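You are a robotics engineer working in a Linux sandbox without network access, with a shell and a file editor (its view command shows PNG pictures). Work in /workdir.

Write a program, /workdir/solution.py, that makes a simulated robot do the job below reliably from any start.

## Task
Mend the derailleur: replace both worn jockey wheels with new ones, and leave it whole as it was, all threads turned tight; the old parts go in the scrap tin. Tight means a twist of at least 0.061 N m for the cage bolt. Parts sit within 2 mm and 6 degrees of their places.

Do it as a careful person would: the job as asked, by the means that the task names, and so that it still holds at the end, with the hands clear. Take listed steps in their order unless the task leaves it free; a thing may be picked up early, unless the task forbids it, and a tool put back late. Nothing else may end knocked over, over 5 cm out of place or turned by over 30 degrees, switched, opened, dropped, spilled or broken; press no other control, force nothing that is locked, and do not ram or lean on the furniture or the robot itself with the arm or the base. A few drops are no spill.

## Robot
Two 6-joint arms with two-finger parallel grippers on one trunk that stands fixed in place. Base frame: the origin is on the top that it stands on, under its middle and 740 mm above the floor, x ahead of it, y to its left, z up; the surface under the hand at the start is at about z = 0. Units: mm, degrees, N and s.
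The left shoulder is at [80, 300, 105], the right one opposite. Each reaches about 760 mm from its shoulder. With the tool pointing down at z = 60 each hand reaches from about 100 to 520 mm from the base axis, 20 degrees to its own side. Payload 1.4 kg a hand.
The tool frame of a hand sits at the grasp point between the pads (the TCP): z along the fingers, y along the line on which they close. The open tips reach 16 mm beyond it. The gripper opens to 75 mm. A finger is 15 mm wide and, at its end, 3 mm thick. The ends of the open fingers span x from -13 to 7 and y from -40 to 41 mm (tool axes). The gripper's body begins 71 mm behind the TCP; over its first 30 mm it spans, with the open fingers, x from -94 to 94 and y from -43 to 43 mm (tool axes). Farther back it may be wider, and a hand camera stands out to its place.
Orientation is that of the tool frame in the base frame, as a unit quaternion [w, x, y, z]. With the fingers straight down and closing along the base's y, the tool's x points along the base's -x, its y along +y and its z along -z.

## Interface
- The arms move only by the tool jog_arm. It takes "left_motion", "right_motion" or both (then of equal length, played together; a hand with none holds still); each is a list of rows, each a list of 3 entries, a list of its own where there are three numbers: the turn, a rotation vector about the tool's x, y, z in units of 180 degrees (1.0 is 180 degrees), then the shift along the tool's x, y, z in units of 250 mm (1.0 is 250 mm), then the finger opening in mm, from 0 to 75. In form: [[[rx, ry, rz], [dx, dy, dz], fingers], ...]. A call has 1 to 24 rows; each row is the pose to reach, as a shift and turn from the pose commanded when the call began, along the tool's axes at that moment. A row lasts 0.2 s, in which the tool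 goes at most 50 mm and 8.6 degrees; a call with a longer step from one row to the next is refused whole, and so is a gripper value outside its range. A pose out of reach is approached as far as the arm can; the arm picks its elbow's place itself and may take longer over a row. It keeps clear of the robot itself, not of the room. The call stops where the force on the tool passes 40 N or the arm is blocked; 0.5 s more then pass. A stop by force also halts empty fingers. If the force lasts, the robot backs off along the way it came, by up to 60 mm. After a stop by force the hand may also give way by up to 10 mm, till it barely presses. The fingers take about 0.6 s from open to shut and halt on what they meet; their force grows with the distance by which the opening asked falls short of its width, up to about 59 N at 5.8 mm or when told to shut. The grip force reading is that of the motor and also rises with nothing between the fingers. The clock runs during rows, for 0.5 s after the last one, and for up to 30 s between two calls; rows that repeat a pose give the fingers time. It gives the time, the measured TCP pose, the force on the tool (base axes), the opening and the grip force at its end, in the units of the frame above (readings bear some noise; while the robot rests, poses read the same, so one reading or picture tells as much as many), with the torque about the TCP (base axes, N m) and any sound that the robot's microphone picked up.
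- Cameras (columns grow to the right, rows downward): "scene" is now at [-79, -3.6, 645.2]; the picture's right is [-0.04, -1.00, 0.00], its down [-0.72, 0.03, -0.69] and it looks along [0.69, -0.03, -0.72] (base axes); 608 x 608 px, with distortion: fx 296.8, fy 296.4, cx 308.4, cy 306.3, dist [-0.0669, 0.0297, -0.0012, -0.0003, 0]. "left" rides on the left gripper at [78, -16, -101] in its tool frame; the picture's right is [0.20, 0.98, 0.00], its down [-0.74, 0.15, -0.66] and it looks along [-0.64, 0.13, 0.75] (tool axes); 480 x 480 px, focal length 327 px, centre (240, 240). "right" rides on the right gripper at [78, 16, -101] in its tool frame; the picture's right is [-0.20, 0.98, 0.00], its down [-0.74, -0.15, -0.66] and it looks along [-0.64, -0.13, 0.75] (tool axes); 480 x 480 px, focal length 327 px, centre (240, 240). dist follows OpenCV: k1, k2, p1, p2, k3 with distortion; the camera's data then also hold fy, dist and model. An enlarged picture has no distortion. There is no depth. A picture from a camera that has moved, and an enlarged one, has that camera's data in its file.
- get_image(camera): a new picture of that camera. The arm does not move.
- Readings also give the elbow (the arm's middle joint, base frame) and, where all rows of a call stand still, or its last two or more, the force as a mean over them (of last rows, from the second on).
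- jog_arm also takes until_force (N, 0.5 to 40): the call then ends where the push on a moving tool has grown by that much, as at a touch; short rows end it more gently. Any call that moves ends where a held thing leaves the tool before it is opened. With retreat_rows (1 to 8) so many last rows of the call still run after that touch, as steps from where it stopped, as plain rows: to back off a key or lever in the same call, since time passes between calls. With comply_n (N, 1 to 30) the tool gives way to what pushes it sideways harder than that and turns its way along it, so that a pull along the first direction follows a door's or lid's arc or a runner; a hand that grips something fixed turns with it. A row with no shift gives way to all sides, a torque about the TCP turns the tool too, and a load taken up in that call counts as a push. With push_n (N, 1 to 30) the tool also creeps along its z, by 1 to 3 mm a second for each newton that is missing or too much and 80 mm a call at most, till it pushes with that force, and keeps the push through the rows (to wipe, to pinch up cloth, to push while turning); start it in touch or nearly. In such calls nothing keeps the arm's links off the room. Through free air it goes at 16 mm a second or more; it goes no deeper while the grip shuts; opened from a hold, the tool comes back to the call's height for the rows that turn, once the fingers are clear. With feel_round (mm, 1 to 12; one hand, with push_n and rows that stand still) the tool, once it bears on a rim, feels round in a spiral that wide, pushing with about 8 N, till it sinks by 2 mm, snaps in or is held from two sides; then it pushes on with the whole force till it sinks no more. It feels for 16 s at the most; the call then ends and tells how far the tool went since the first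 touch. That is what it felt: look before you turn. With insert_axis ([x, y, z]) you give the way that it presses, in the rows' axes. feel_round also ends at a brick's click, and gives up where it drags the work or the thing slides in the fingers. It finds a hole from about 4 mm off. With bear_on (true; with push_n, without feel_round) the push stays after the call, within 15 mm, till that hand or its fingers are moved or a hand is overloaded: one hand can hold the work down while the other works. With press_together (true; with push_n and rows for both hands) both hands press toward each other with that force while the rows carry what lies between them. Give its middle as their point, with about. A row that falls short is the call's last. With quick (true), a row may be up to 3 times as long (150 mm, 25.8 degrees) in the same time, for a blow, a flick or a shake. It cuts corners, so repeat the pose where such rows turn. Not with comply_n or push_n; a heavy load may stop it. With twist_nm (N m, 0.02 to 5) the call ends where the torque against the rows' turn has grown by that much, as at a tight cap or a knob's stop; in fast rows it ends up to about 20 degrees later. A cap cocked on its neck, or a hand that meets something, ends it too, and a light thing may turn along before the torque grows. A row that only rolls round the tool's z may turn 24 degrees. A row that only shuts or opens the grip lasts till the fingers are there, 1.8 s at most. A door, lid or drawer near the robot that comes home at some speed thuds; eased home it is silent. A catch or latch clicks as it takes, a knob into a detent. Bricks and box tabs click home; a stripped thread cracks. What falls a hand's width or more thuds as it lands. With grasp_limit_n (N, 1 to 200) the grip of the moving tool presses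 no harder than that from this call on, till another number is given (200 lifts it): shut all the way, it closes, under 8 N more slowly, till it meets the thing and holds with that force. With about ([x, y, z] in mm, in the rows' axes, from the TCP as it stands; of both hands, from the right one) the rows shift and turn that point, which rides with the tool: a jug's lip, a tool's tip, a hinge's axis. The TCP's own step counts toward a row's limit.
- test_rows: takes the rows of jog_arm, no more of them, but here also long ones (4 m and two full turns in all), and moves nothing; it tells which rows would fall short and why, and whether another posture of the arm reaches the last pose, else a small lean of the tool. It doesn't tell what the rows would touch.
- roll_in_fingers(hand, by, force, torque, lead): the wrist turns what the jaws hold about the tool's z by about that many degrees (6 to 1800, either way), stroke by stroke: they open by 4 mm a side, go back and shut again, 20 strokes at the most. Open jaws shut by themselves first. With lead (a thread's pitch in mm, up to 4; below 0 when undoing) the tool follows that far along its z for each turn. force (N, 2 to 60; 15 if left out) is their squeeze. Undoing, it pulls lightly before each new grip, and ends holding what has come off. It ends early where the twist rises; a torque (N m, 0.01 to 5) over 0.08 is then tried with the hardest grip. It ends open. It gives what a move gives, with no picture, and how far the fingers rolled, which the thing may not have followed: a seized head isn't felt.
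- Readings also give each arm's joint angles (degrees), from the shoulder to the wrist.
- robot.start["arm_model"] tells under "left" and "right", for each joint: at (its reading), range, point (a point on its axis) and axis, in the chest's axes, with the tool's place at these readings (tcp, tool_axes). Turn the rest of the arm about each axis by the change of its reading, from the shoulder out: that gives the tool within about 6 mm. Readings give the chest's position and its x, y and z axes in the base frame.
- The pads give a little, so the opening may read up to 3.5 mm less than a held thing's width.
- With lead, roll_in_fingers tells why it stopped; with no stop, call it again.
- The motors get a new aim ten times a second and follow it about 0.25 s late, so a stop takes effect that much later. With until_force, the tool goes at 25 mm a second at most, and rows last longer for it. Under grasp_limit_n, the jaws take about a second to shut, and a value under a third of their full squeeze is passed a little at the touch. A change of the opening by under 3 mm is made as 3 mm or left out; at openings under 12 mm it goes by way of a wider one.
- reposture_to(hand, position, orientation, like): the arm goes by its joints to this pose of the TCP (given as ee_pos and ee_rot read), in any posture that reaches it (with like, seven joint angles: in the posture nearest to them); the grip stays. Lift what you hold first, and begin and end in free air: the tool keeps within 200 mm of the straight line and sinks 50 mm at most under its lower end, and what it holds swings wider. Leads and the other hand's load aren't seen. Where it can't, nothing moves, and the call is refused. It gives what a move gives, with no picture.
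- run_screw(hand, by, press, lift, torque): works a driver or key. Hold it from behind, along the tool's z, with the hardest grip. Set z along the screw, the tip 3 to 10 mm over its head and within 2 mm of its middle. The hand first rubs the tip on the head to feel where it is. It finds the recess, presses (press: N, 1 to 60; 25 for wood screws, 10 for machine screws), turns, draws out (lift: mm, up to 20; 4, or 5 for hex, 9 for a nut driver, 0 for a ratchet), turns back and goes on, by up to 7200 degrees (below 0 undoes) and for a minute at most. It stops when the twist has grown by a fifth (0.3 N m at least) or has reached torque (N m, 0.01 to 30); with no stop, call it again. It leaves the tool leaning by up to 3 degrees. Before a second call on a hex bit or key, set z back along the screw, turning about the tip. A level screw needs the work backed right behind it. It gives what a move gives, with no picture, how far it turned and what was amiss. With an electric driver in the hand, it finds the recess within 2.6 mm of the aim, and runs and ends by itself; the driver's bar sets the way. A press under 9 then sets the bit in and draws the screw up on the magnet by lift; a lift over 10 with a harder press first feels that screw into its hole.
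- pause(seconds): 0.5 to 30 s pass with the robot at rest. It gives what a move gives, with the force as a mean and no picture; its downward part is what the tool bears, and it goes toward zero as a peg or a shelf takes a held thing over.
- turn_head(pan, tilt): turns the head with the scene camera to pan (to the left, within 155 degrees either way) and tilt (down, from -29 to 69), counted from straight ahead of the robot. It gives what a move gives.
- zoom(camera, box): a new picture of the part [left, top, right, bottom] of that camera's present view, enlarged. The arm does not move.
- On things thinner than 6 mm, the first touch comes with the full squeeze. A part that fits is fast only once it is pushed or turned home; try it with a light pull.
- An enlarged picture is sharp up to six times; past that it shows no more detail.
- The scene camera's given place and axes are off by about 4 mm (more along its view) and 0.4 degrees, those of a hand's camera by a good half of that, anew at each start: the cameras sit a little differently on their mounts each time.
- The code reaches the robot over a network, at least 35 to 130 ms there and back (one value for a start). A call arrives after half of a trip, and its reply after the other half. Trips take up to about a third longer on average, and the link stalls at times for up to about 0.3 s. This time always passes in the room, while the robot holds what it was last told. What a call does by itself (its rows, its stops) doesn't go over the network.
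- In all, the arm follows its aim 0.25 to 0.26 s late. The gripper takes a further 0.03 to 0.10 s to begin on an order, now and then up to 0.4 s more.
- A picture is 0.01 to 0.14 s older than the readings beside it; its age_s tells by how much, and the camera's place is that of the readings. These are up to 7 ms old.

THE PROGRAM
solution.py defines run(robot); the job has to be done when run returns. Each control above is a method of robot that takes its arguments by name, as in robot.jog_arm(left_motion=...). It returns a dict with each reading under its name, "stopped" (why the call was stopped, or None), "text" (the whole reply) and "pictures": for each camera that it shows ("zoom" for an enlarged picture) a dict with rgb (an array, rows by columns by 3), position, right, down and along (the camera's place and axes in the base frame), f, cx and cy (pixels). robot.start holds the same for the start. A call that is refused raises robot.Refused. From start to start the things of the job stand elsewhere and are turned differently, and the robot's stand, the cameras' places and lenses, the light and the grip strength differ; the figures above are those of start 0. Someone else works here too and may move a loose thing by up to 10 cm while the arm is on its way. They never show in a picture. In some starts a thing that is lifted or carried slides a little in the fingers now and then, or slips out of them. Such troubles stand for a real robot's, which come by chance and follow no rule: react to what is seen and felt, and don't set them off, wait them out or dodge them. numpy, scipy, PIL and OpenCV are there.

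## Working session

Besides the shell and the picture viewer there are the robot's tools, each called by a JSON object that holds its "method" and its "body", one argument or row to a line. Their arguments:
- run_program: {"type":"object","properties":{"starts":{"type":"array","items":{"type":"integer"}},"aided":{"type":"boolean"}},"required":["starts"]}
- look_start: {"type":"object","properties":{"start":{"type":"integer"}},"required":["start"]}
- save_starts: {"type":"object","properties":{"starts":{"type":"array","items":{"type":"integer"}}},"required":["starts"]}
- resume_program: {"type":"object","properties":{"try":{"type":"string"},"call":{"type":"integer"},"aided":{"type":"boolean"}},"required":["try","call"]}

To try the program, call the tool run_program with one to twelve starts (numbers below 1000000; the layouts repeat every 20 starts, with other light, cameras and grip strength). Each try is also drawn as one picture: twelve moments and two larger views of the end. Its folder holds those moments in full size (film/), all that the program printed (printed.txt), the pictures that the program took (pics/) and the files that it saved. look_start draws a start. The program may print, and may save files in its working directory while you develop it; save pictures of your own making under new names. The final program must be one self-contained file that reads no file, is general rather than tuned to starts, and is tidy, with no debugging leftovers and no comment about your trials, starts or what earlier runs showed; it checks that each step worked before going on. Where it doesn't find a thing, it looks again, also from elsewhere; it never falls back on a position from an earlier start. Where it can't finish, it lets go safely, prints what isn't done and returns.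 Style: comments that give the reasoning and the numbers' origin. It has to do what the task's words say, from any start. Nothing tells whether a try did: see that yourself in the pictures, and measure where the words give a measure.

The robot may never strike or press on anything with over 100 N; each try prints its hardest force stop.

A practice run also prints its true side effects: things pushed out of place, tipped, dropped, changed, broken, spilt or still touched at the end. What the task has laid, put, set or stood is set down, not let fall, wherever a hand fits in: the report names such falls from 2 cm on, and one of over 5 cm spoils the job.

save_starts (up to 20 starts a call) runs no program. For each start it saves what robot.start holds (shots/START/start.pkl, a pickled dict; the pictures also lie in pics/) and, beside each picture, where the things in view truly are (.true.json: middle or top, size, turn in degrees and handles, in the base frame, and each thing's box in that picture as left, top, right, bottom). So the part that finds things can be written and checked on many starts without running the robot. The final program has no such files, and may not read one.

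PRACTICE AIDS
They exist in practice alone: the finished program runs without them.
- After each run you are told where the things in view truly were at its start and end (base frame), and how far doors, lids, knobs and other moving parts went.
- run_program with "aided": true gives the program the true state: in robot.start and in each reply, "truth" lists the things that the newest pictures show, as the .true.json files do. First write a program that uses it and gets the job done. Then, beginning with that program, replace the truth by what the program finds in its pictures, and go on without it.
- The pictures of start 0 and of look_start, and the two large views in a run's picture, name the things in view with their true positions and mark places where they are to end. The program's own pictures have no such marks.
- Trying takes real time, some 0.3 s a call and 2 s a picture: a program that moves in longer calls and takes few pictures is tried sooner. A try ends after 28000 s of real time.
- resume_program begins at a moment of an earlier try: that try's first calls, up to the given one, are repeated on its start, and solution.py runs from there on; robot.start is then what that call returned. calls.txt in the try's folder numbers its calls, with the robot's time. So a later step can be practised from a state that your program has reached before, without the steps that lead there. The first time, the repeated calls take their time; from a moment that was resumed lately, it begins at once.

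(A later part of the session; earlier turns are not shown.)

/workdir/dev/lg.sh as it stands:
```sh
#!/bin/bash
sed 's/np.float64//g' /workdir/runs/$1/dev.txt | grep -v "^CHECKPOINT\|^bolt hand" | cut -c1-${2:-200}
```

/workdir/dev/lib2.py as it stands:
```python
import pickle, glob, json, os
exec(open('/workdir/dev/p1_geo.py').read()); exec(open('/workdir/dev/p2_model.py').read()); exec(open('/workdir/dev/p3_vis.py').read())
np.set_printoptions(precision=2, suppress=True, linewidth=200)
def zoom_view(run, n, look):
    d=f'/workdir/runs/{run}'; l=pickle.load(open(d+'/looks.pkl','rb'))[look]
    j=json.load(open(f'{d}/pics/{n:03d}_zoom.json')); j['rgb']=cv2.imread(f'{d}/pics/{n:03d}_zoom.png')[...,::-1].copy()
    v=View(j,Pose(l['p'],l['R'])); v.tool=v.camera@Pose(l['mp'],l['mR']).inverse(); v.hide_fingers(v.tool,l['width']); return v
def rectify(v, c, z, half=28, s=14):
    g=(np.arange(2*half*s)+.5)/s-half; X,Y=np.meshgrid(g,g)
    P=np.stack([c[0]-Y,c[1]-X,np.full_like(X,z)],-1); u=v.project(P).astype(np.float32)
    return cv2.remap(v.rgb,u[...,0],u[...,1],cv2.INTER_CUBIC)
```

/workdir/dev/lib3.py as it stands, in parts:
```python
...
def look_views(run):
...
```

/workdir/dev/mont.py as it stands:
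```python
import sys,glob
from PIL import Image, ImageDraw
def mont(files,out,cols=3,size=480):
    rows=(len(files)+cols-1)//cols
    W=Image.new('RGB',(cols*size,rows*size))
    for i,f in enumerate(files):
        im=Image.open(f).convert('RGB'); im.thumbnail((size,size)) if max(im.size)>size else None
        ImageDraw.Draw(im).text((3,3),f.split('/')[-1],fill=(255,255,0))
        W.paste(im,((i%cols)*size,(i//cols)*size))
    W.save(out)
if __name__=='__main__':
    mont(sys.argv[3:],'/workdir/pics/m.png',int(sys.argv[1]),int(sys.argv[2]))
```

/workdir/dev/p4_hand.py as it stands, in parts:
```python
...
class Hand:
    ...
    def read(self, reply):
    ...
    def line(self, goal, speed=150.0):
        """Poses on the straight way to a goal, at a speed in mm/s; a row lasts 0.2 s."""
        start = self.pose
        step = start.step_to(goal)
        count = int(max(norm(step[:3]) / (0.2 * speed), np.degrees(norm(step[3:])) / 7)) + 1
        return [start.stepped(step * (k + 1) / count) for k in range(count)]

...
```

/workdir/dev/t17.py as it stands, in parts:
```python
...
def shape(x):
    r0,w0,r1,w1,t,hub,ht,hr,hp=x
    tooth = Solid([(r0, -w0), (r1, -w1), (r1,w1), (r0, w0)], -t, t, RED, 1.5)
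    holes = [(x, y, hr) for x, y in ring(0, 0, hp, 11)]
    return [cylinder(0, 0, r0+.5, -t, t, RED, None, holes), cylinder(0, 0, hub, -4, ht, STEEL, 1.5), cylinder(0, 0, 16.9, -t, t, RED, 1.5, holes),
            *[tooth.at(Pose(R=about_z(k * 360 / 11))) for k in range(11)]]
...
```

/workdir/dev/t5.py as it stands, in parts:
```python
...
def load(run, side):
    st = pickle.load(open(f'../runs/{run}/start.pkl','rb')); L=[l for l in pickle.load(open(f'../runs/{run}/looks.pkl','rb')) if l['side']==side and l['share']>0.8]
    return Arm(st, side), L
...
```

View /workdir/pics/m.png

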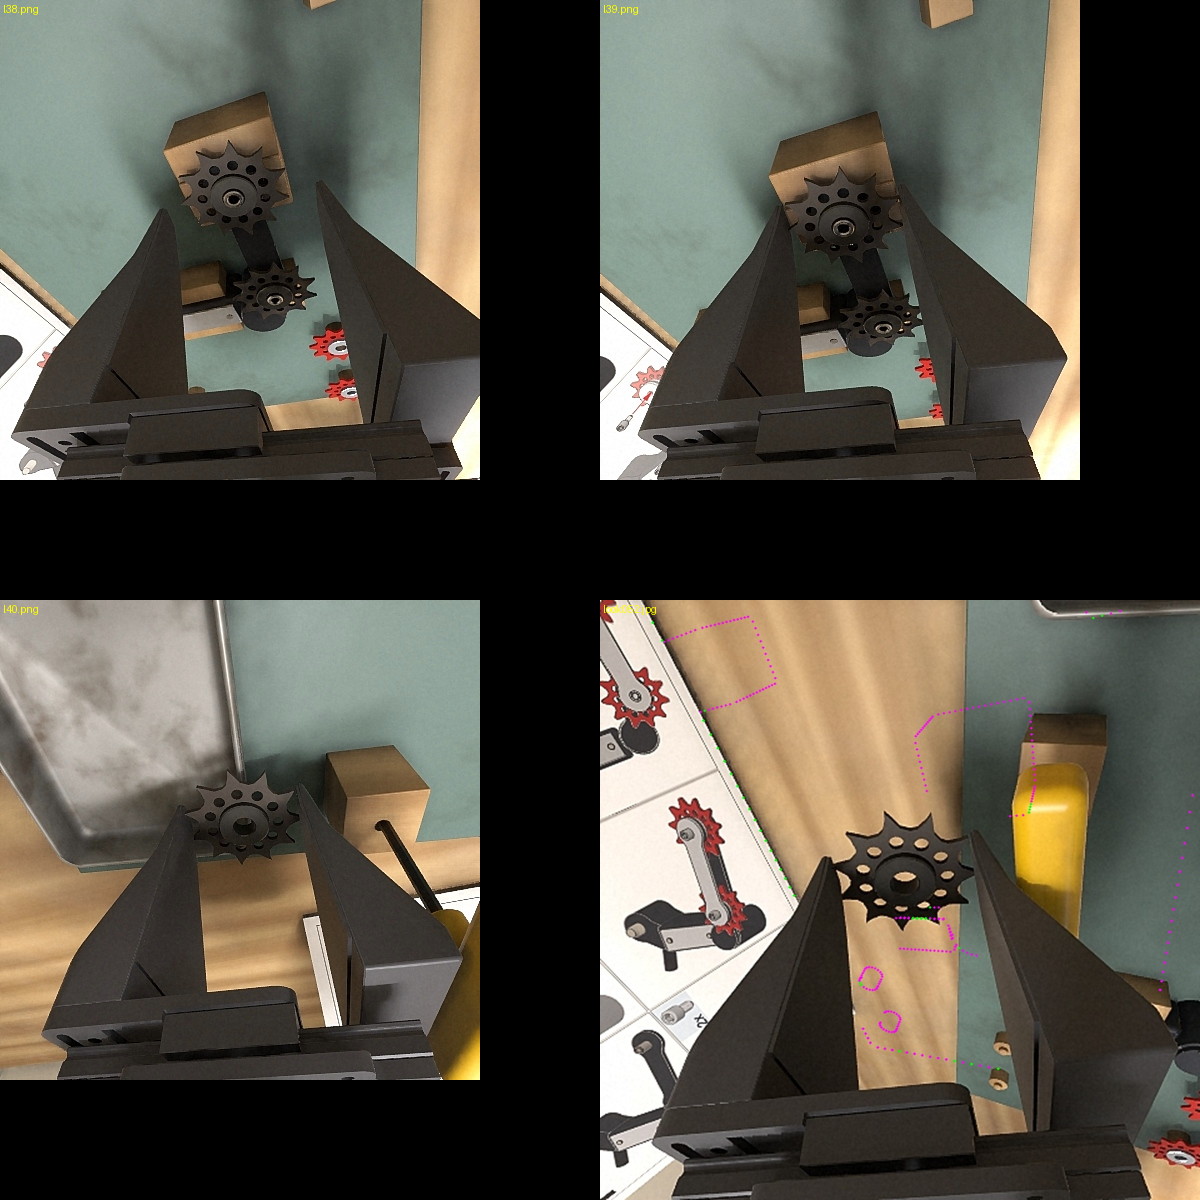

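```bash
cd /workdir; cat > dev/sends.py <<'EOF'
import pickle, sys, numpy as np
np.set_printoptions(precision=2, suppress=True, linewidth=200)
run=sys.argv[1]; S=pickle.load(open('/workdir/runs/%s/sends.pkl'%run,'rb'))
for a,b in zip(sys.argv[2::2],sys.argv[3::2]):
    for s in S:
        if float(a)<=s['t']<=float(b): print(s['side'][0], s['t'], len(s['cs']), 'dq', s['q1']-s['q0'], 'q1-c', s['q1']-s['cs'][-1], 'w', s['w'], 'F', s['F'], 'T', s['T'], (s['stopped'] or '')[:40])
    print()
EOF
dev/lg.sh 029_start0 200 | grep -v "^stroke\|hole [01]\|choose" | sed -n '/STEP 6/,/STEP 9/p' | head -70; python3 dev/sends.py 029_start12 520 530 562 570 620 627 675 682
```

```text
STEP 6 scrapping the right worn wheel [204, 425.6]
holds right worn wheel [-1.15  0.14 10.63] r t 444.8 tip [-40.02 -37.49  45.63] yaw 84.5 tilt 0.5 w 48.4 grip 33.9 F [0.8 0.  0.6] T [0.01, 0.17, 0.34]  
  fit 27 tin from hand 86 0.91 [  41.72 -214.44    9.6 ] yaw -0.3 tilt 0.0 moved [-2.05 -0.12  0.6 ] [-0.02 -0.03 -0.41]
  fit 28 held right worn wheel 37 0.21 [  17.34 -218.95   48.26] yaw -92.0 tilt 1.2 moved [-0.18 -2.36  0.45] [ 0.34  1.56 -1.94]
  fit 29 right worn wheel 106 0.53 [  18.56 -213.12   17.13] yaw -97.8 tilt 0.5 moved [ 0.46 -0.61  0.13] [-0.33 -0.37 -8.11]
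DONE right worn wheel [  18.56 -213.12   17.13] t 465.4 calls 226 [([292.0, -18.0, 50.0], -91.0, 0), ([350.0, -266.0, 17.0], 179.0, 0)]
STEP 7 scrapping the left worn wheel [226, 465.4]
  look 35 right t 477.2 fit 221 0.88 tip [-41.72  36.14  61.24] surprise [-2.52  1.26 -1.19] yaw 52.3 tilt 0.4 chi 37
holds left worn wheel [-0.28  0.92 10.04] r t 489.9 tip [-39.77  35.31  45.03] yaw 50.9 tilt 0.5 w 46.8 grip 34.8 F [1.8 1.6 0.8] T [0.02, 0.07, 0.0]  
  fit 30 tin from hand 32 0.47 [  42.98 -217.47    9.02] yaw 0.4 tilt 0.0 moved [ 1.27 -3.03  0.02] [ 0.   -0.    0.67]
  fit 31 held left worn wheel 85 0.47 [  69.72 -215.26   47.99] yaw -51.3 tilt 0.3 moved [-0.25 -0.99 -0.15] [-0.29  0.22 -4.42]
  look 38 right t 511.7 fit 32 0.89 tip [  71.99 -217.28   31.31] surprise [ 1.2  -2.25 -0.78] yaw 4.4 tilt 1.4 chi -22
  fit 32 left worn wheel 96 0.48 [  72.13 -212.46   17.22] yaw -51.5 tilt 0.6 moved [1.78 2.62 0.22] [-0.43 -0.42 -0.24]
DONE left worn wheel [  72.13 -212.46   17.22] t 511.7 calls 253 [([403.0, -267.0, 17.0], -136.0, 0), ([350.0, -266.0, 17.0], 179.0, 0)]
STEP 8 fitting the right new wheel [253, 511.7]
  fit 33 post 0 88 1.0 [-39.24 -37.43  56.  ] yaw -0.0 tilt 0.0 moved [ 0.79 -1.11  0.  ] [ 0. -0. -0.]
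  look 40 right t 533.8 fit 137 0.78 tip [-74.37 145.66  48.69] surprise [-5.18  0.83  0.37] yaw 63.8 tilt 0.3 chi 24
  fit 34 tin from hand 0 0.0 [  41.72 -214.44    9.  ] yaw -0.3 tilt 0.0 moved [0. 0. 0.] [0. 0. 0.]
  fit 35 right new wheel 204 0.89 [-69.   145.33  25.33] yaw -8.2 tilt 0.2 moved [1.   0.33 0.33] [ 0.11 -0.12 -8.18]
  fit 36 right new wheel 150 0.75 [-68.08 145.92  26.02] yaw -9.2 tilt 0.9 moved [0.92 0.59 0.69] [ 0.69 -0.37 -1.02]
holds right new wheel [-1.25 -0.35  7.77] r t 547.7 tip [-68.93 144.93  18.79] yaw 63.5 tilt 0.2 w 47.2 grip 35.8 F [-2.  -2.8 -0.6] T [0.04, -0.01, 0.0]  
  fit 37 held right new wheel 168 0.86 [-39.19 -39.02  68.93] yaw 9.8 tilt 0.7 moved [-0.34 -0.91  1.3 ] [-0.73  0.32 -0.02]
   hop right new wheel [0. 0.] [ 1.01 -0.36 -0.81] F 3 t 575
   hop right new wheel [0. 0.] [ 1.21 -0.07 -1.04] F 2 t 583
   hop right new wheel [0. 0.] [ 0.66 -0.94 -0.77] F 1 t 590
  fit 38 held right new wheel 179 0.89 [-37.61 -37.94  66.28] yaw 9.3 tilt 1.6 moved [-0.06 -0.16  0.33] [ 1.55 -0.16 -0.13]
   hop right new wheel [0.7 0. ] [ 0.59 -0.4  -4.81] F 1 t 600
  home right new wheel [ 0.49 -0.06  5.57]
   hop right new wheel [0.22 0.67] [ 1.64  0.96 -0.07] F 3 t 610
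   hop right new wheel [-0.57  0.41] [-0.34  0.77 -3.06] F 0 t 616
  home right new wheel [0.23 0.12 5.65]
   hop right new wheel [-0.57 -0.41] [-0.8  -0.3  -0.05] F 0 t 622
   hop right new wheel [ 0.22 -0.67] [ 0.02 -0.14 -3.86] F 1 t 626
  home right new wheel [-0.1   0.09  5.5 ]
  fit 39 held right new wheel 174 0.87 [-38.98 -38.38  61.05] yaw 9.4 tilt 0.7 moved [-0.17 -0.54 -3.24] [ 0.4  -0.11 -0.11]
   hop right new wheel [0. 0.] [-0.13  0.37 -3.84] F -1 t 645
  home right new wheel [ 0.22 -0.47  6.51]
   hop right new wheel [0. 0.] [-0.02 -0.03 -2.85] F -0 t 651
  home right new wheel [ 0.46 -0.2   6.45]
  fit 40 held right new wheel 176 0.86 [-38.62 -37.47  63.01] yaw 9.2 tilt 0.6 moved [ 0.01 -0.1  -3.14] [ 0.36 -0.16 -0.09]
   hop right new wheel [1.3 0. ] [ 1.98 -1.2  -0.05] F 3 t 664
   hop right new wheel [0.92 0.92] [ 2.02  0.8  -0.13] F 2 t 672
   hop right new wheel [0.  1.3] [ 1.02  1.57 -0.13] F 1 t 679
   hop right new wheel [-0.92  0.92] [-0.29 -0.18 -3.89] F -0 t 686
  home right new wheel [-0.25 -0.18  6.4 ]
   hop right new wheel [-1.3  0. ] [-0.95 -0.43 -3.68] F 2 t 696
  home right new wheel [-0.48 -0.38  6.48]
   hop right new wheel [-0.92 -0.92] [-0.68 -0.63 -3.32] F 1 t 702
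  home right new wheel [-0.7  -0.31  6.33]
   hop right new wheel [-0.  -1.3] [ 0.74 -1.81 -2.66] F 1 t 712
  home right new wheel [ 0.13 -0.34  6.48]
   hop right new wheel [ 0.92 -0.92] [ 2.44 -0.95  0.36] F 3 t 721
  fit 41 held right new wheel 176 0.87 [-38.31 -37.52  64.32] yaw 9.0 tilt 0.1 moved [ 0.1   0.19 -1.63] [-0.15  0.08 -0.29]
   hop right new wheel [0.7 0. ] [ 0.94  1.02 -0.47] F 3 t 732
   hop right new wheel [0.22 0.67] [ 1.13  0.95 -0.31] F 2 t 740
   hop right new wheel [-0.57  0.41] [-0.21  0.32 -4.09] F 1 t 747
  home right new wheel [-0.37  0.01  6.04]
   hop right new wheel [-0.57 -0.41] [-0.54 -0.58 -1.36] F 2 t 757
   hop right new wheel [ 0.22 -0.67] [-0.7  -0.49 -3.79] F 2 t 760
  home right new wheel [-0.32 -0.19  6.22]
  fit 42 held right new wheel 180 0.87 [-38.69 -39.29  63.95] yaw 8.8 tilt 0.4 moved [ 0.09  0.23 -0.23] [ 0.44  0.03 -0.07]
   hop right new wheel [2. 0.] [ 2.31 -0.   -1.02] F 2 t 772
   hop right new wheel [1.73 1.  ] [ 1.12 -0.29 -0.87] F 1 t 780
   hop right new wheel [1.   1.73] [ 1.69  0.99 -1.1 ] F 3 t 787
   hop right new wheel [0. 2.] [ 0.47  0.55 -4.3 ] F 1 t 795
  home right new wheel [-0.29  0.7   5.94]
   hop right new wheel [-1.    1.73] [ 0.43  2.   -0.26] F 3 t 804
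   hop right new wheel [-1.73  1.  ] [-1.66  0.47 -3.27] F 0 t 810
  home right new wheel [-0.41  0.77  6.24]
   hop right new wheel [-2.  0.] [-1.57 -0.45 -3.46] F -0 t 820
r 522.0 8 dq [-0.08  0.55  1.63 -2.29 -0.12 -0.07] q1-c [ 0.17 -0.07 -0.04 -0.01  0.02 -0.01] w 62.1 F [-1.5 -1.5 -0.4] T [-0.04, -0.03, 0.05] 
r 524.1 2 dq [-0.02 -0.03  0.09  0.05 -0.    0.07] q1-c [ 0.15 -0.08  0.05  0.04  0.02  0.05] w 46.8 F [-0.2 -0.6  1.1] T [0.0, 0.0, 0.01] 
r 526.9 9 dq [ 0.07 -0.24 -2.36  2.74  0.06  0.02] q1-c [ 0.1   0.36 -0.05 -0.19  0.06  0.05] w 46.8 F [-1.4 -0.2 -0.4] T [-0.03, -0.01, 0.01] 
r 528.9 7 dq [-0.06 -0.67 -3.35  4.25 -0.01 -0.06] q1-c [-0.02 -0.04  0.17  0.08 -0.01 -0.02] w 46.8 F [-1.6 -2.4 -1.4] T [0.02, 0.01, 0.03] 

r 563.0 8 dq [-0.03  0.09  2.1  -2.76 -0.12  0.11] q1-c [ 0.09 -0.02 -0.11  0.    0.2   0.  ] w 61.8 F [1.2 0.5 1. ] T [-0.02, 0.02, -0.01] 
r 565.1 2 dq [ 0.    0.07 -0.06  0.12 -0.3  -0.04] q1-c [ 0.1   0.05 -0.16  0.12 -0.09 -0.04] w 47.1 F [1.2 0.8 0.7] T [-0.03, 0.07, 0.04] 
r 567.8 9 dq [-0.14  0.18 -2.86  3.2  -0.06 -0.12] q1-c [-0.14  0.64 -0.5   0.38 -0.06 -0.12] w 47.1 F [ 1.5  0.9 -0.2] T [0.02, 0.02, -0.01] 
r 569.8 7 dq [-0.04 -0.18 -3.82  4.32 -0.12 -0.09] q1-c [-0.04  0.22 -0.22  0.3  -0.12 -0.09] w 47.1 F [-2.1 -3.4 -2.2] T [-0.01, -0.04, -0.01] 

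r 620.6 4 dq [ 0.07 -0.08  0.05  0.09  0.1  -0.04] q1-c [ 0.07  0.18  0.05  0.09  0.1  -0.04] w 62.1 F [-2.5 -6.5 -1.6] T [0.03, -0.01, 0.05] 
r 622.5 2 dq [ 0.1  -0.04 -0.07  0.03 -0.35  0.1 ] q1-c [ 0.16  0.14 -0.01  0.12 -0.25  0.07] w 47.4 F [-1.8 -1.5  0.2] T [0.02, 0.04, -0.01] 
r 625.6 9 dq [-0.04  0.13 -2.66  2.48 -0.12 -0.03] q1-c [-0.04  0.46 -0.28 -0.25 -0.12 -0.03] w 47.4 F [2.3 2.9 0.8] T [0.02, 0.05, 0.01] 

r 675.9 8 dq [ 0.14 -0.98  4.56 -1.16  0.19 -0.01] q1-c [-0.03  0.34 -0.54  0.3  -0.11  0.14] w 62.4 F [-3.5 -4.6 -1.5] T [0.02, -0.01, -0.04] 
r 677.8 2 dq [-0.   -0.14  0.22 -0.25  0.03 -0.  ] q1-c [-0.03  0.16 -0.26  0.01 -0.08  0.13] w 46.2 F [2.2 5.  2.6] T [-0.07, -0.01, 0.0] 
r 681.2 9 dq [-0.1   2.6  -7.    0.99 -0.02  0.08] q1-c [-0.1   1.47 -1.81 -2.89 -0.02  0.08] w 46.2 F [-2.5 -3.4 -2.6] T [0.38, -0.2, 0.0] 
```

```bash
cd /workdir; python3 dev/sends.py 029_start0 436 452 484 495 544 553 596 606; python3 dev/mont.py 3 440 runs/029_start0/fit03{5,6,7,8}.jpg runs/029_start0/fit04{0,2}.jpg
```

```text
r 437.6 7 dq [ 0.27  0.81  2.5  -3.45  0.21  0.26] q1-c [ 0.05 -0.16 -0.05 -0.1   0.06  0.02] w 62.0 F [-0.4 -1.9  0.1] T [0.01, 0.0, 0.02] 
r 439.6 6 dq [ 0.26  0.71  0.86 -1.36  0.17  0.31] q1-c [ 0.29  0.13 -0.1  -0.18  0.17  0.13] w 62.0 F [0.2 0.6 0.7] T [-0.02, 0.0, 0.02] 
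r 441.0 4 dq [ 0.13  0.08 -0.04  0.52  0.51  0.28] q1-c [ 0.13  0.08 -0.04  0.23  0.17  0.28] w 62.0 F [-1.  -1.5 -0.9] T [0.01, 0.04, 0.0] 
r 443.0 7 dq [-0.25  0.29  1.92 -2.51 -0.25 -0.12] q1-c [0.1  0.08 0.02 0.02 0.43 0.2 ] w 62.0 F [-0.1  0.   0.6] T [-0.02, 0.04, 0.0] 
r 444.8 2 dq [ 0.06  0.04 -0.08  0.34 -0.44 -2.05] q1-c [ 0.16  0.12 -0.06  0.36 -0.01 -1.85] w 48.4 F [0.8 0.  0.6] T [0.01, 0.17, 0.34] 
r 447.4 9 dq [ 0.18  0.6  -0.88  1.2  -0.03 -0.75] q1-c [ 0.24  1.14  1.42 -1.65 -0.03 -0.68] w 48.4 F [-0.7 -1.6 -8. ] T [0.03, -0.23, 0.1] 
r 449.5 7 dq [-0.16 -1.16 -5.68  6.61  0.01 -0.24] q1-c [-0.   -0.12 -0.26  0.15  0.01 -0.09] w 47.6 F [ 0.4 -0.4  0.8] T [0.04, 0.07, 0.03] 

r 484.1 4 dq [-0.01  0.11 -0.08  0.12  0.05 -0.01] q1-c [-0.01 -0.15 -0.08  0.12  0.05 -0.01] w 62.0 F [-2.8 -2.6 -1.1] T [0.07, -0.06, 0.02] 
r 485.5 4 dq [-0.05  0.09  0.09  0.02 -0.11 -0.05] q1-c [-0.05 -0.11  0.09  0.02 -0.11 -0.05] w 62.0 F [-1.7 -2.3 -1.7] T [0.02, -0.01, 0.01] 
r 486.9 4 dq [-0.13 -0.06  0.3  -0.6   0.05 -0.03] q1-c [-0.13 -0.06  0.3  -0.34  0.05 -0.03] w 62.0 F [-2.  -1.7 -0.3] T [0.02, -0.05, -0.01] 
r 488.3 4 dq [ 0.02 -0.01 -0.01  0.02 -0.51  0.04] q1-c [ 0.02 -0.01 -0.01  0.02 -0.07  0.04] w 62.0 F [ 1.2  1.  -0.9] T [-0.02, -0.02, -0.03] 
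r 489.9 2 dq [ 0.07 -0.09  0.15 -0.16 -0.2   0.07] q1-c [ 0.08 -0.1   0.14 -0.15 -0.27  0.11] w 46.8 F [1.8 1.6 0.8] T [0.02, 0.07, 0.0] 
r 492.5 9 dq [-0.04 -0.05 -2.68  2.98 -0.    0.16] q1-c [ 0.02  0.23 -0.17  0.17 -0.    0.22] w 46.8 F [-0.7 -2.  -1.5] T [0.02, 0.03, -0.01] 
r 494.5 7 dq [-0.05 -0.05 -3.86  4.11  0.16  0.1 ] q1-c [ 0.03  0.12  0.13 -0.06  0.16  0.18] w 46.8 F [-0.6 -1.4 -1. ] T [0.02, -0.01, -0.01] 

r 544.7 4 dq [ 0.11 -0.6   2.31 -1.62  0.17  0.14] q1-c [ 0.11  0.32  0.23 -0.22  0.27  0.06] w 61.6 F [ 2.2  4.2 -0.9] T [-0.05, 0.01, 0.06] 
r 546.1 4 dq [ 0.03 -0.23  0.32 -0.27  0.38  0.02] q1-c [ 0.03  0.23  0.32 -0.27  0.38  0.02] w 61.6 F [-0.7 -0.5 -0.9] T [0.03, 0.04, -0.01] 
r 547.7 2 dq [ 0.13  0.09 -0.36  0.28 -0.41 -0.01] q1-c [ 0.16  0.32 -0.04  0.02 -0.03  0.  ] w 47.2 F [-2.  -2.8 -0.6] T [0.04, -0.01, 0.0] 
r 550.9 9 dq [-0.03  0.07 -3.08  2.84  0.11  0.13] q1-c [ 0.01 -0.27  0.54 -0.41  0.11  0.17] w 47.2 F [2.4 4.1 1.6] T [0.0, 0.0, -0.02] 

r 597.5 4 dq [ 0.08  0.09 -0.08 -0.29  0.09  0.14] q1-c [ 0.08  0.09 -0.08 -0.06  0.19  0.14] w 47.2 F [ 0.5  1.1 -0.5] T [0.02, 0.0, -0.08] 
r 598.9 4 dq [ 0.05  0.05 -0.19  0.28 -0.03 -0.11] q1-c [ 0.05  0.05 -0.19  0.15 -0.03 -0.11] w 47.2 F [ 0.9  0.5 -0.4] T [-0.04, 0.04, -0.01] 
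r 600.5 5 dq [-0.05  1.56  0.22 -0.27  0.02  0.04] q1-c [ 0.   -0.78  0.03 -0.12 -0.01 -0.07] w 47.2 F [-1.1 -0.8  0.7] T [0.01, 0.07, -0.02] 
r 602.3 6 dq [-0.09 -2.08  2.44 -2.6  -0.25 -0.02] q1-c [-0.09 -1.13 -0.15  0.38 -0.22 -0.08] w 47.2 F [-3.3 -2.3  1.2] T [0.0, 0.04, -0.05] 
r 604.4 6 dq [ 0.17  0.82 -2.44  2.74  0.45  0.13] q1-c [ 0.12  0.14 -0.12  0.12  0.16 -0.06] w 47.2 F [-1.3 -0.9 -0.5] T [0.0, -0.01, 0.03] 
r 605.8 4 dq [ 0.09 -0.1   0.09 -0.06 -0.15  0.02] q1-c [ 0.09 -0.1   0.09  0.04  0.15  0.02] w 47.2 F [-1.9 -1.6 -0.8] T [-0.05, -0.01, 0.02] 
```

View /workdir/pics/m.png

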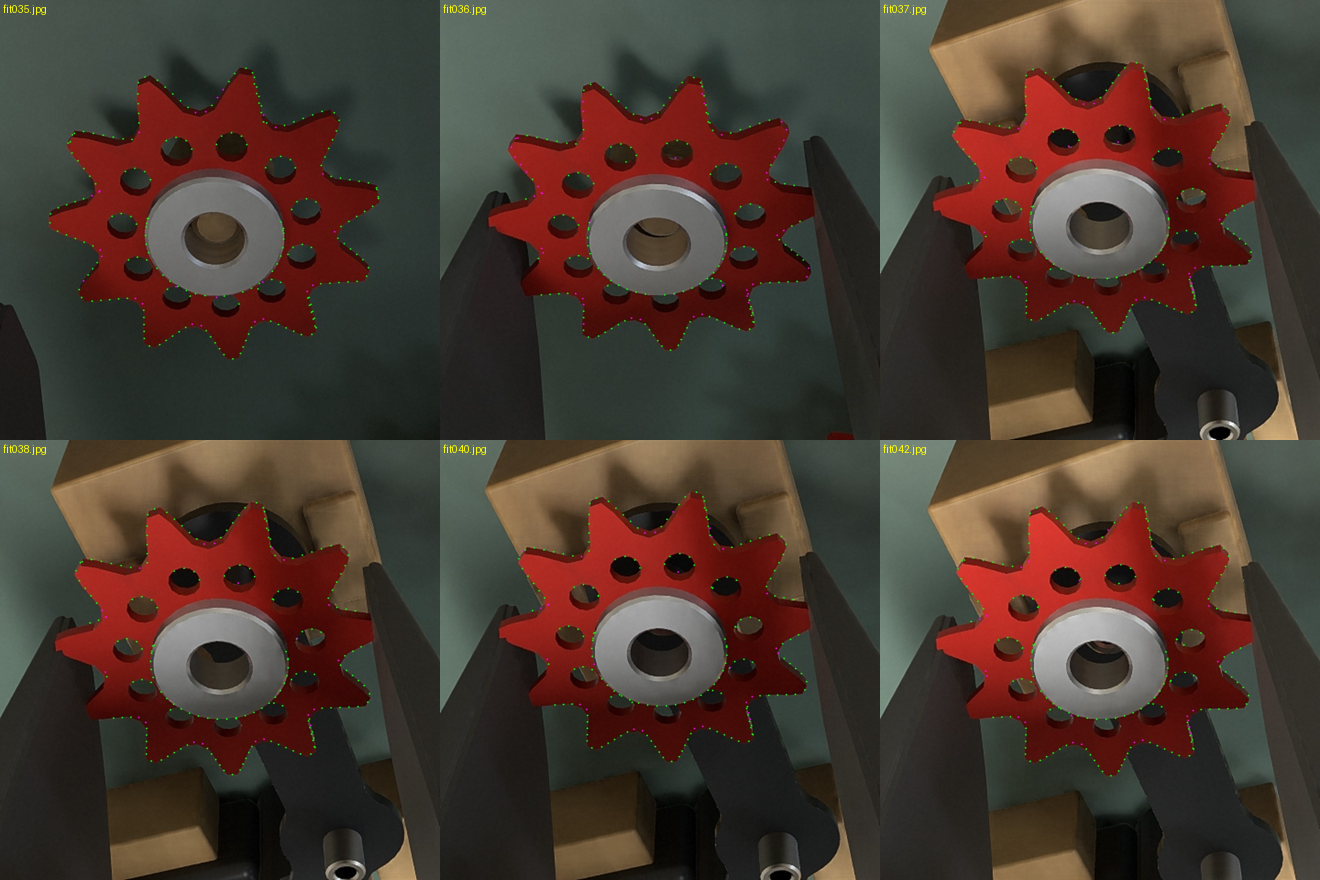

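```bash
cd /workdir/dev; grep -n "def rectify" -A14 lib*.py | head -30; cat > t24.py <<'EOF'
exec(open('/workdir/dev/lib3.py').read())
V=look_views('029_start12')
sel=[(i,v) for i,v in enumerate(V) if 586<v.l['t']<660 or 714<v.l['t']<735]
for i,v in sel: print(i, v.l['t'], v.tool.p, round(v.tool.yaw))
EOF
python3 t24.py
```

```text
lib2.py:8:def rectify(v, c, z, half=28, s=14):
lib2.py-9-    g=(np.arange(2*half*s)+.5)/s-half; X,Y=np.meshgrid(g,g)
lib2.py-10-    P=np.stack([c[0]-Y,c[1]-X,np.full_like(X,z)],-1); u=v.project(P).astype(np.float32)
lib2.py-11-    return cv2.remap(v.rgb,u[...,0],u[...,1],cv2.INTER_CUBIC)
46 598.7 [-40.19 -34.75  85.17] 83
47 608.1 [-71.44 146.47  60.04] 58
48 622.5 [-69.86 144.41  34.82] 58
49 633.3 [-40.14 -38.2   75.98] 82
50 634.9 [-40.31 -37.92  75.28] 82
51 637.2 [-39.11 -37.78  71.27] 82
52 641.1 [-39.61 -37.54  61.44] 82
53 644.7 [-39.89 -37.71  76.79] 82
54 653.2 [-41.66  38.46  84.43] 53
61 714.5 [-40.53  32.    76.76] 53
62 722.5 [-40.04   0.05  87.22] 90
63 730.9 [ -85.02 -212.82   61.63] 90
```

```bash
cd /workdir/dev; cat > t24.py <<'EOF'
exec(open('/workdir/dev/lib3.py').read())
V=look_views('029_start12'); W=look_views('029_start6')
ims=[]
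for v in (V[46],V[54],V[62],V[53]):
    im=rectify(v,(-40,-36),46,36,9).copy()
    for k in range(-30,31,10):
        p=int((36-k)*9)
        cv2.line(im,(p,0),(p,12),(255,255,0),1); cv2.putText(im,'y%d'%(k-36),(p-14,24),0,.4,(255,255,0))
        cv2.line(im,(0,p),(12,p),(255,255,0),1); cv2.putText(im,'x%d'%(k-40),(14,p+4),0,.4,(255,255,0))
    ims.append(im)
cv2.imwrite('/workdir/pics/m.png',np.vstack([np.hstack(ims[:2]),np.hstack(ims[2:])])[...,::-1])
EOF
python3 t24.py
```

```text
(no output)
```

View /workdir/pics/m.png

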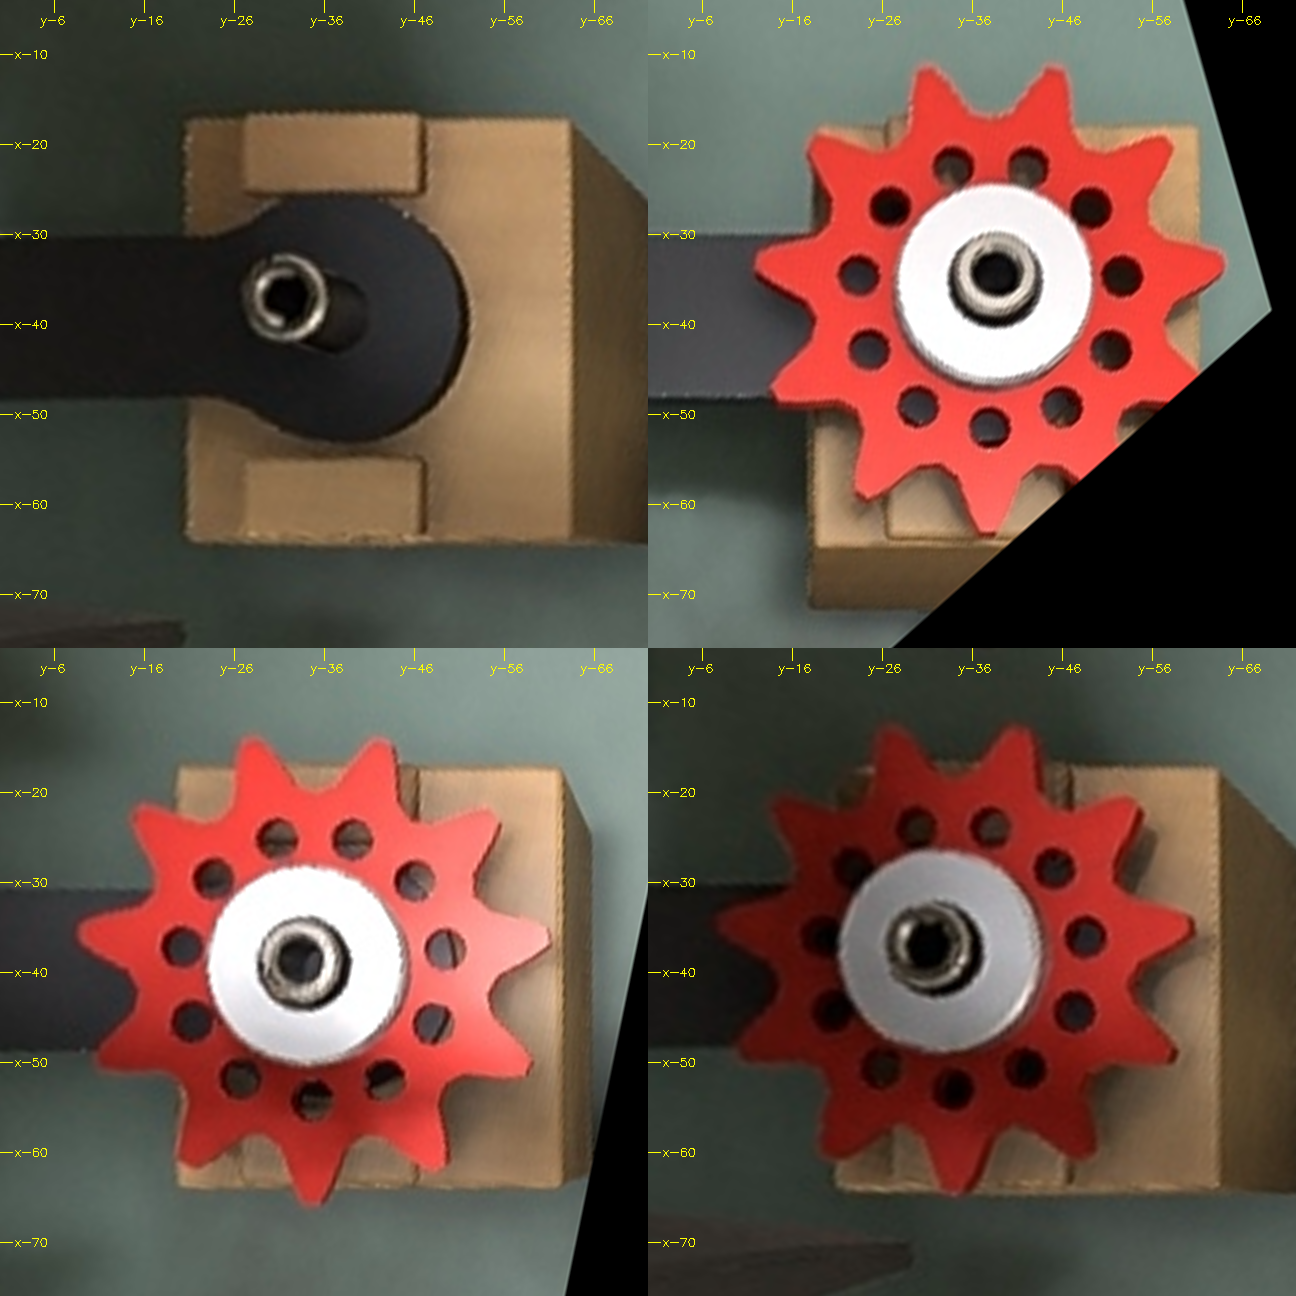

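```bash
cd /workdir; dev/lg.sh 029_start14 200 | head -24; python3 - <<'EOF'
import cv2, numpy as np
ims=[]
for f,(x,y) in (('029_start12/fit002',(640,560)),('029_start12/fit008',(640,560)),('029_start14/fit002',(560,560)),):
    im=cv2.imread('runs/%s.jpg'%f); print(im.shape); s=im.shape[0]/1216
    ims.append(cv2.resize(im[int(y*s):int((y+260)*s),int(x*s):int((x+320)*s)],(640,520),interpolation=cv2.INTER_CUBIC))
ims.append(cv2.resize(cv2.imread('runs/029_start14/fit003.jpg'),(640,520)))
cv2.imwrite('pics/m.png',np.vstack([np.hstack(ims[:2]),np.hstack(ims[2:])]))
EOF
```

```text
STEP 0 finding the board [0, 0]
mount right 80 0.87 [ 0.74 -0.09 -2.66]
mount left 77 0.84 [-3.94 -1.07  2.23]
  fit 0 board 630 0.79 [292.76 -56.12  -6.96] yaw -0.0 tilt 0.9 moved [0. 0. 0.] [0. 0. 0.]
  fit 1 board 634 0.79 [292.77 -56.07  -7.04] yaw -0.1 tilt 0.9 moved [0. 0. 0.] [0. 0. 0.]
  fit 2 tin 95 0.69 [ -40.77 -132.36    9.  ] yaw -4.7 tilt 0.0 moved [0. 0. 0.] [0. 0. 0.]
STEP 1 making room at the holder [14, 32.9]
  fit 3 tin from hand 34 0.41 [ -36.77 -133.62    8.91] yaw -6.6 tilt 0.0 moved [ 4.   -1.26 -0.09] [-0.02  0.01 -1.95]
  fit 4 board 635 0.79 [292.78 -56.11  -7.05] yaw -0.1 tilt 0.9 moved [0. 0. 0.] [0. 0. 0.]
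  fit 5 tin 96 0.7 [ -40.72 -132.35    9.  ] yaw -4.7 tilt 0.0 moved [0. 0. 0.] [0. 0. 0.]
TROUBLE the scrap tin has been moved [20, 44.8]
  fit 6 tin from hand 29 0.36 [ -36.23 -133.79    8.92] yaw -6.7 tilt 0.0 moved [ 4.5  -1.44 -0.08] [-0.01  0.01 -2.  ]
  fit 7 board 636 0.8 [292.8  -56.12  -7.11] yaw -0.1 tilt 0.9 moved [0. 0. 0.] [0. 0. 0.]
  fit 8 tin 96 0.7 [ -40.72 -132.41    9.  ] yaw -4.6 tilt 0.0 moved [0. 0. 0.] [0. 0. 0.]
TROUBLE the scrap tin has been moved [28, 62.0]
  fit 9 tin from hand 35 0.44 [ -30.76 -134.38    8.92] yaw -6.5 tilt 0.0 moved [ 9.96 -1.97 -0.08] [-0.02  0.02 -1.89]
  fit 10 board 639 0.8 [292.78 -56.11  -7.06] yaw -0.1 tilt 0.9 moved [0. 0. 0.] [0. 0. 0.]
  fit 11 tin 96 0.7 [ -40.78 -132.36    9.  ] yaw -4.6 tilt 0.0 moved [0. 0. 0.] [0. 0. 0.]
TROUBLE the scrap tin has been moved [36, 79.2]
  fit 12 tin from hand 25 0.3 [ -36.66 -133.58    8.91] yaw -6.5 tilt 0.0 moved [ 4.12 -1.22 -0.09] [-0.01  0.01 -1.88]
  fit 13 board 637 0.8 [292.79 -56.11  -7.04] yaw -0.1 tilt 0.9 moved [0. 0. 0.] [0. 0. 0.]
  fit 14 tin 95 0.69 [ -40.75 -132.35    9.  ] yaw -4.6 tilt 0.0 moved [0. 0. 0.] [0. 0. 0.]
TROUBLE the scrap tin has been moved [44, 96.4]
(1216, 1216, 3)
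(1216, 1216, 3)
(1216, 1216, 3)
```

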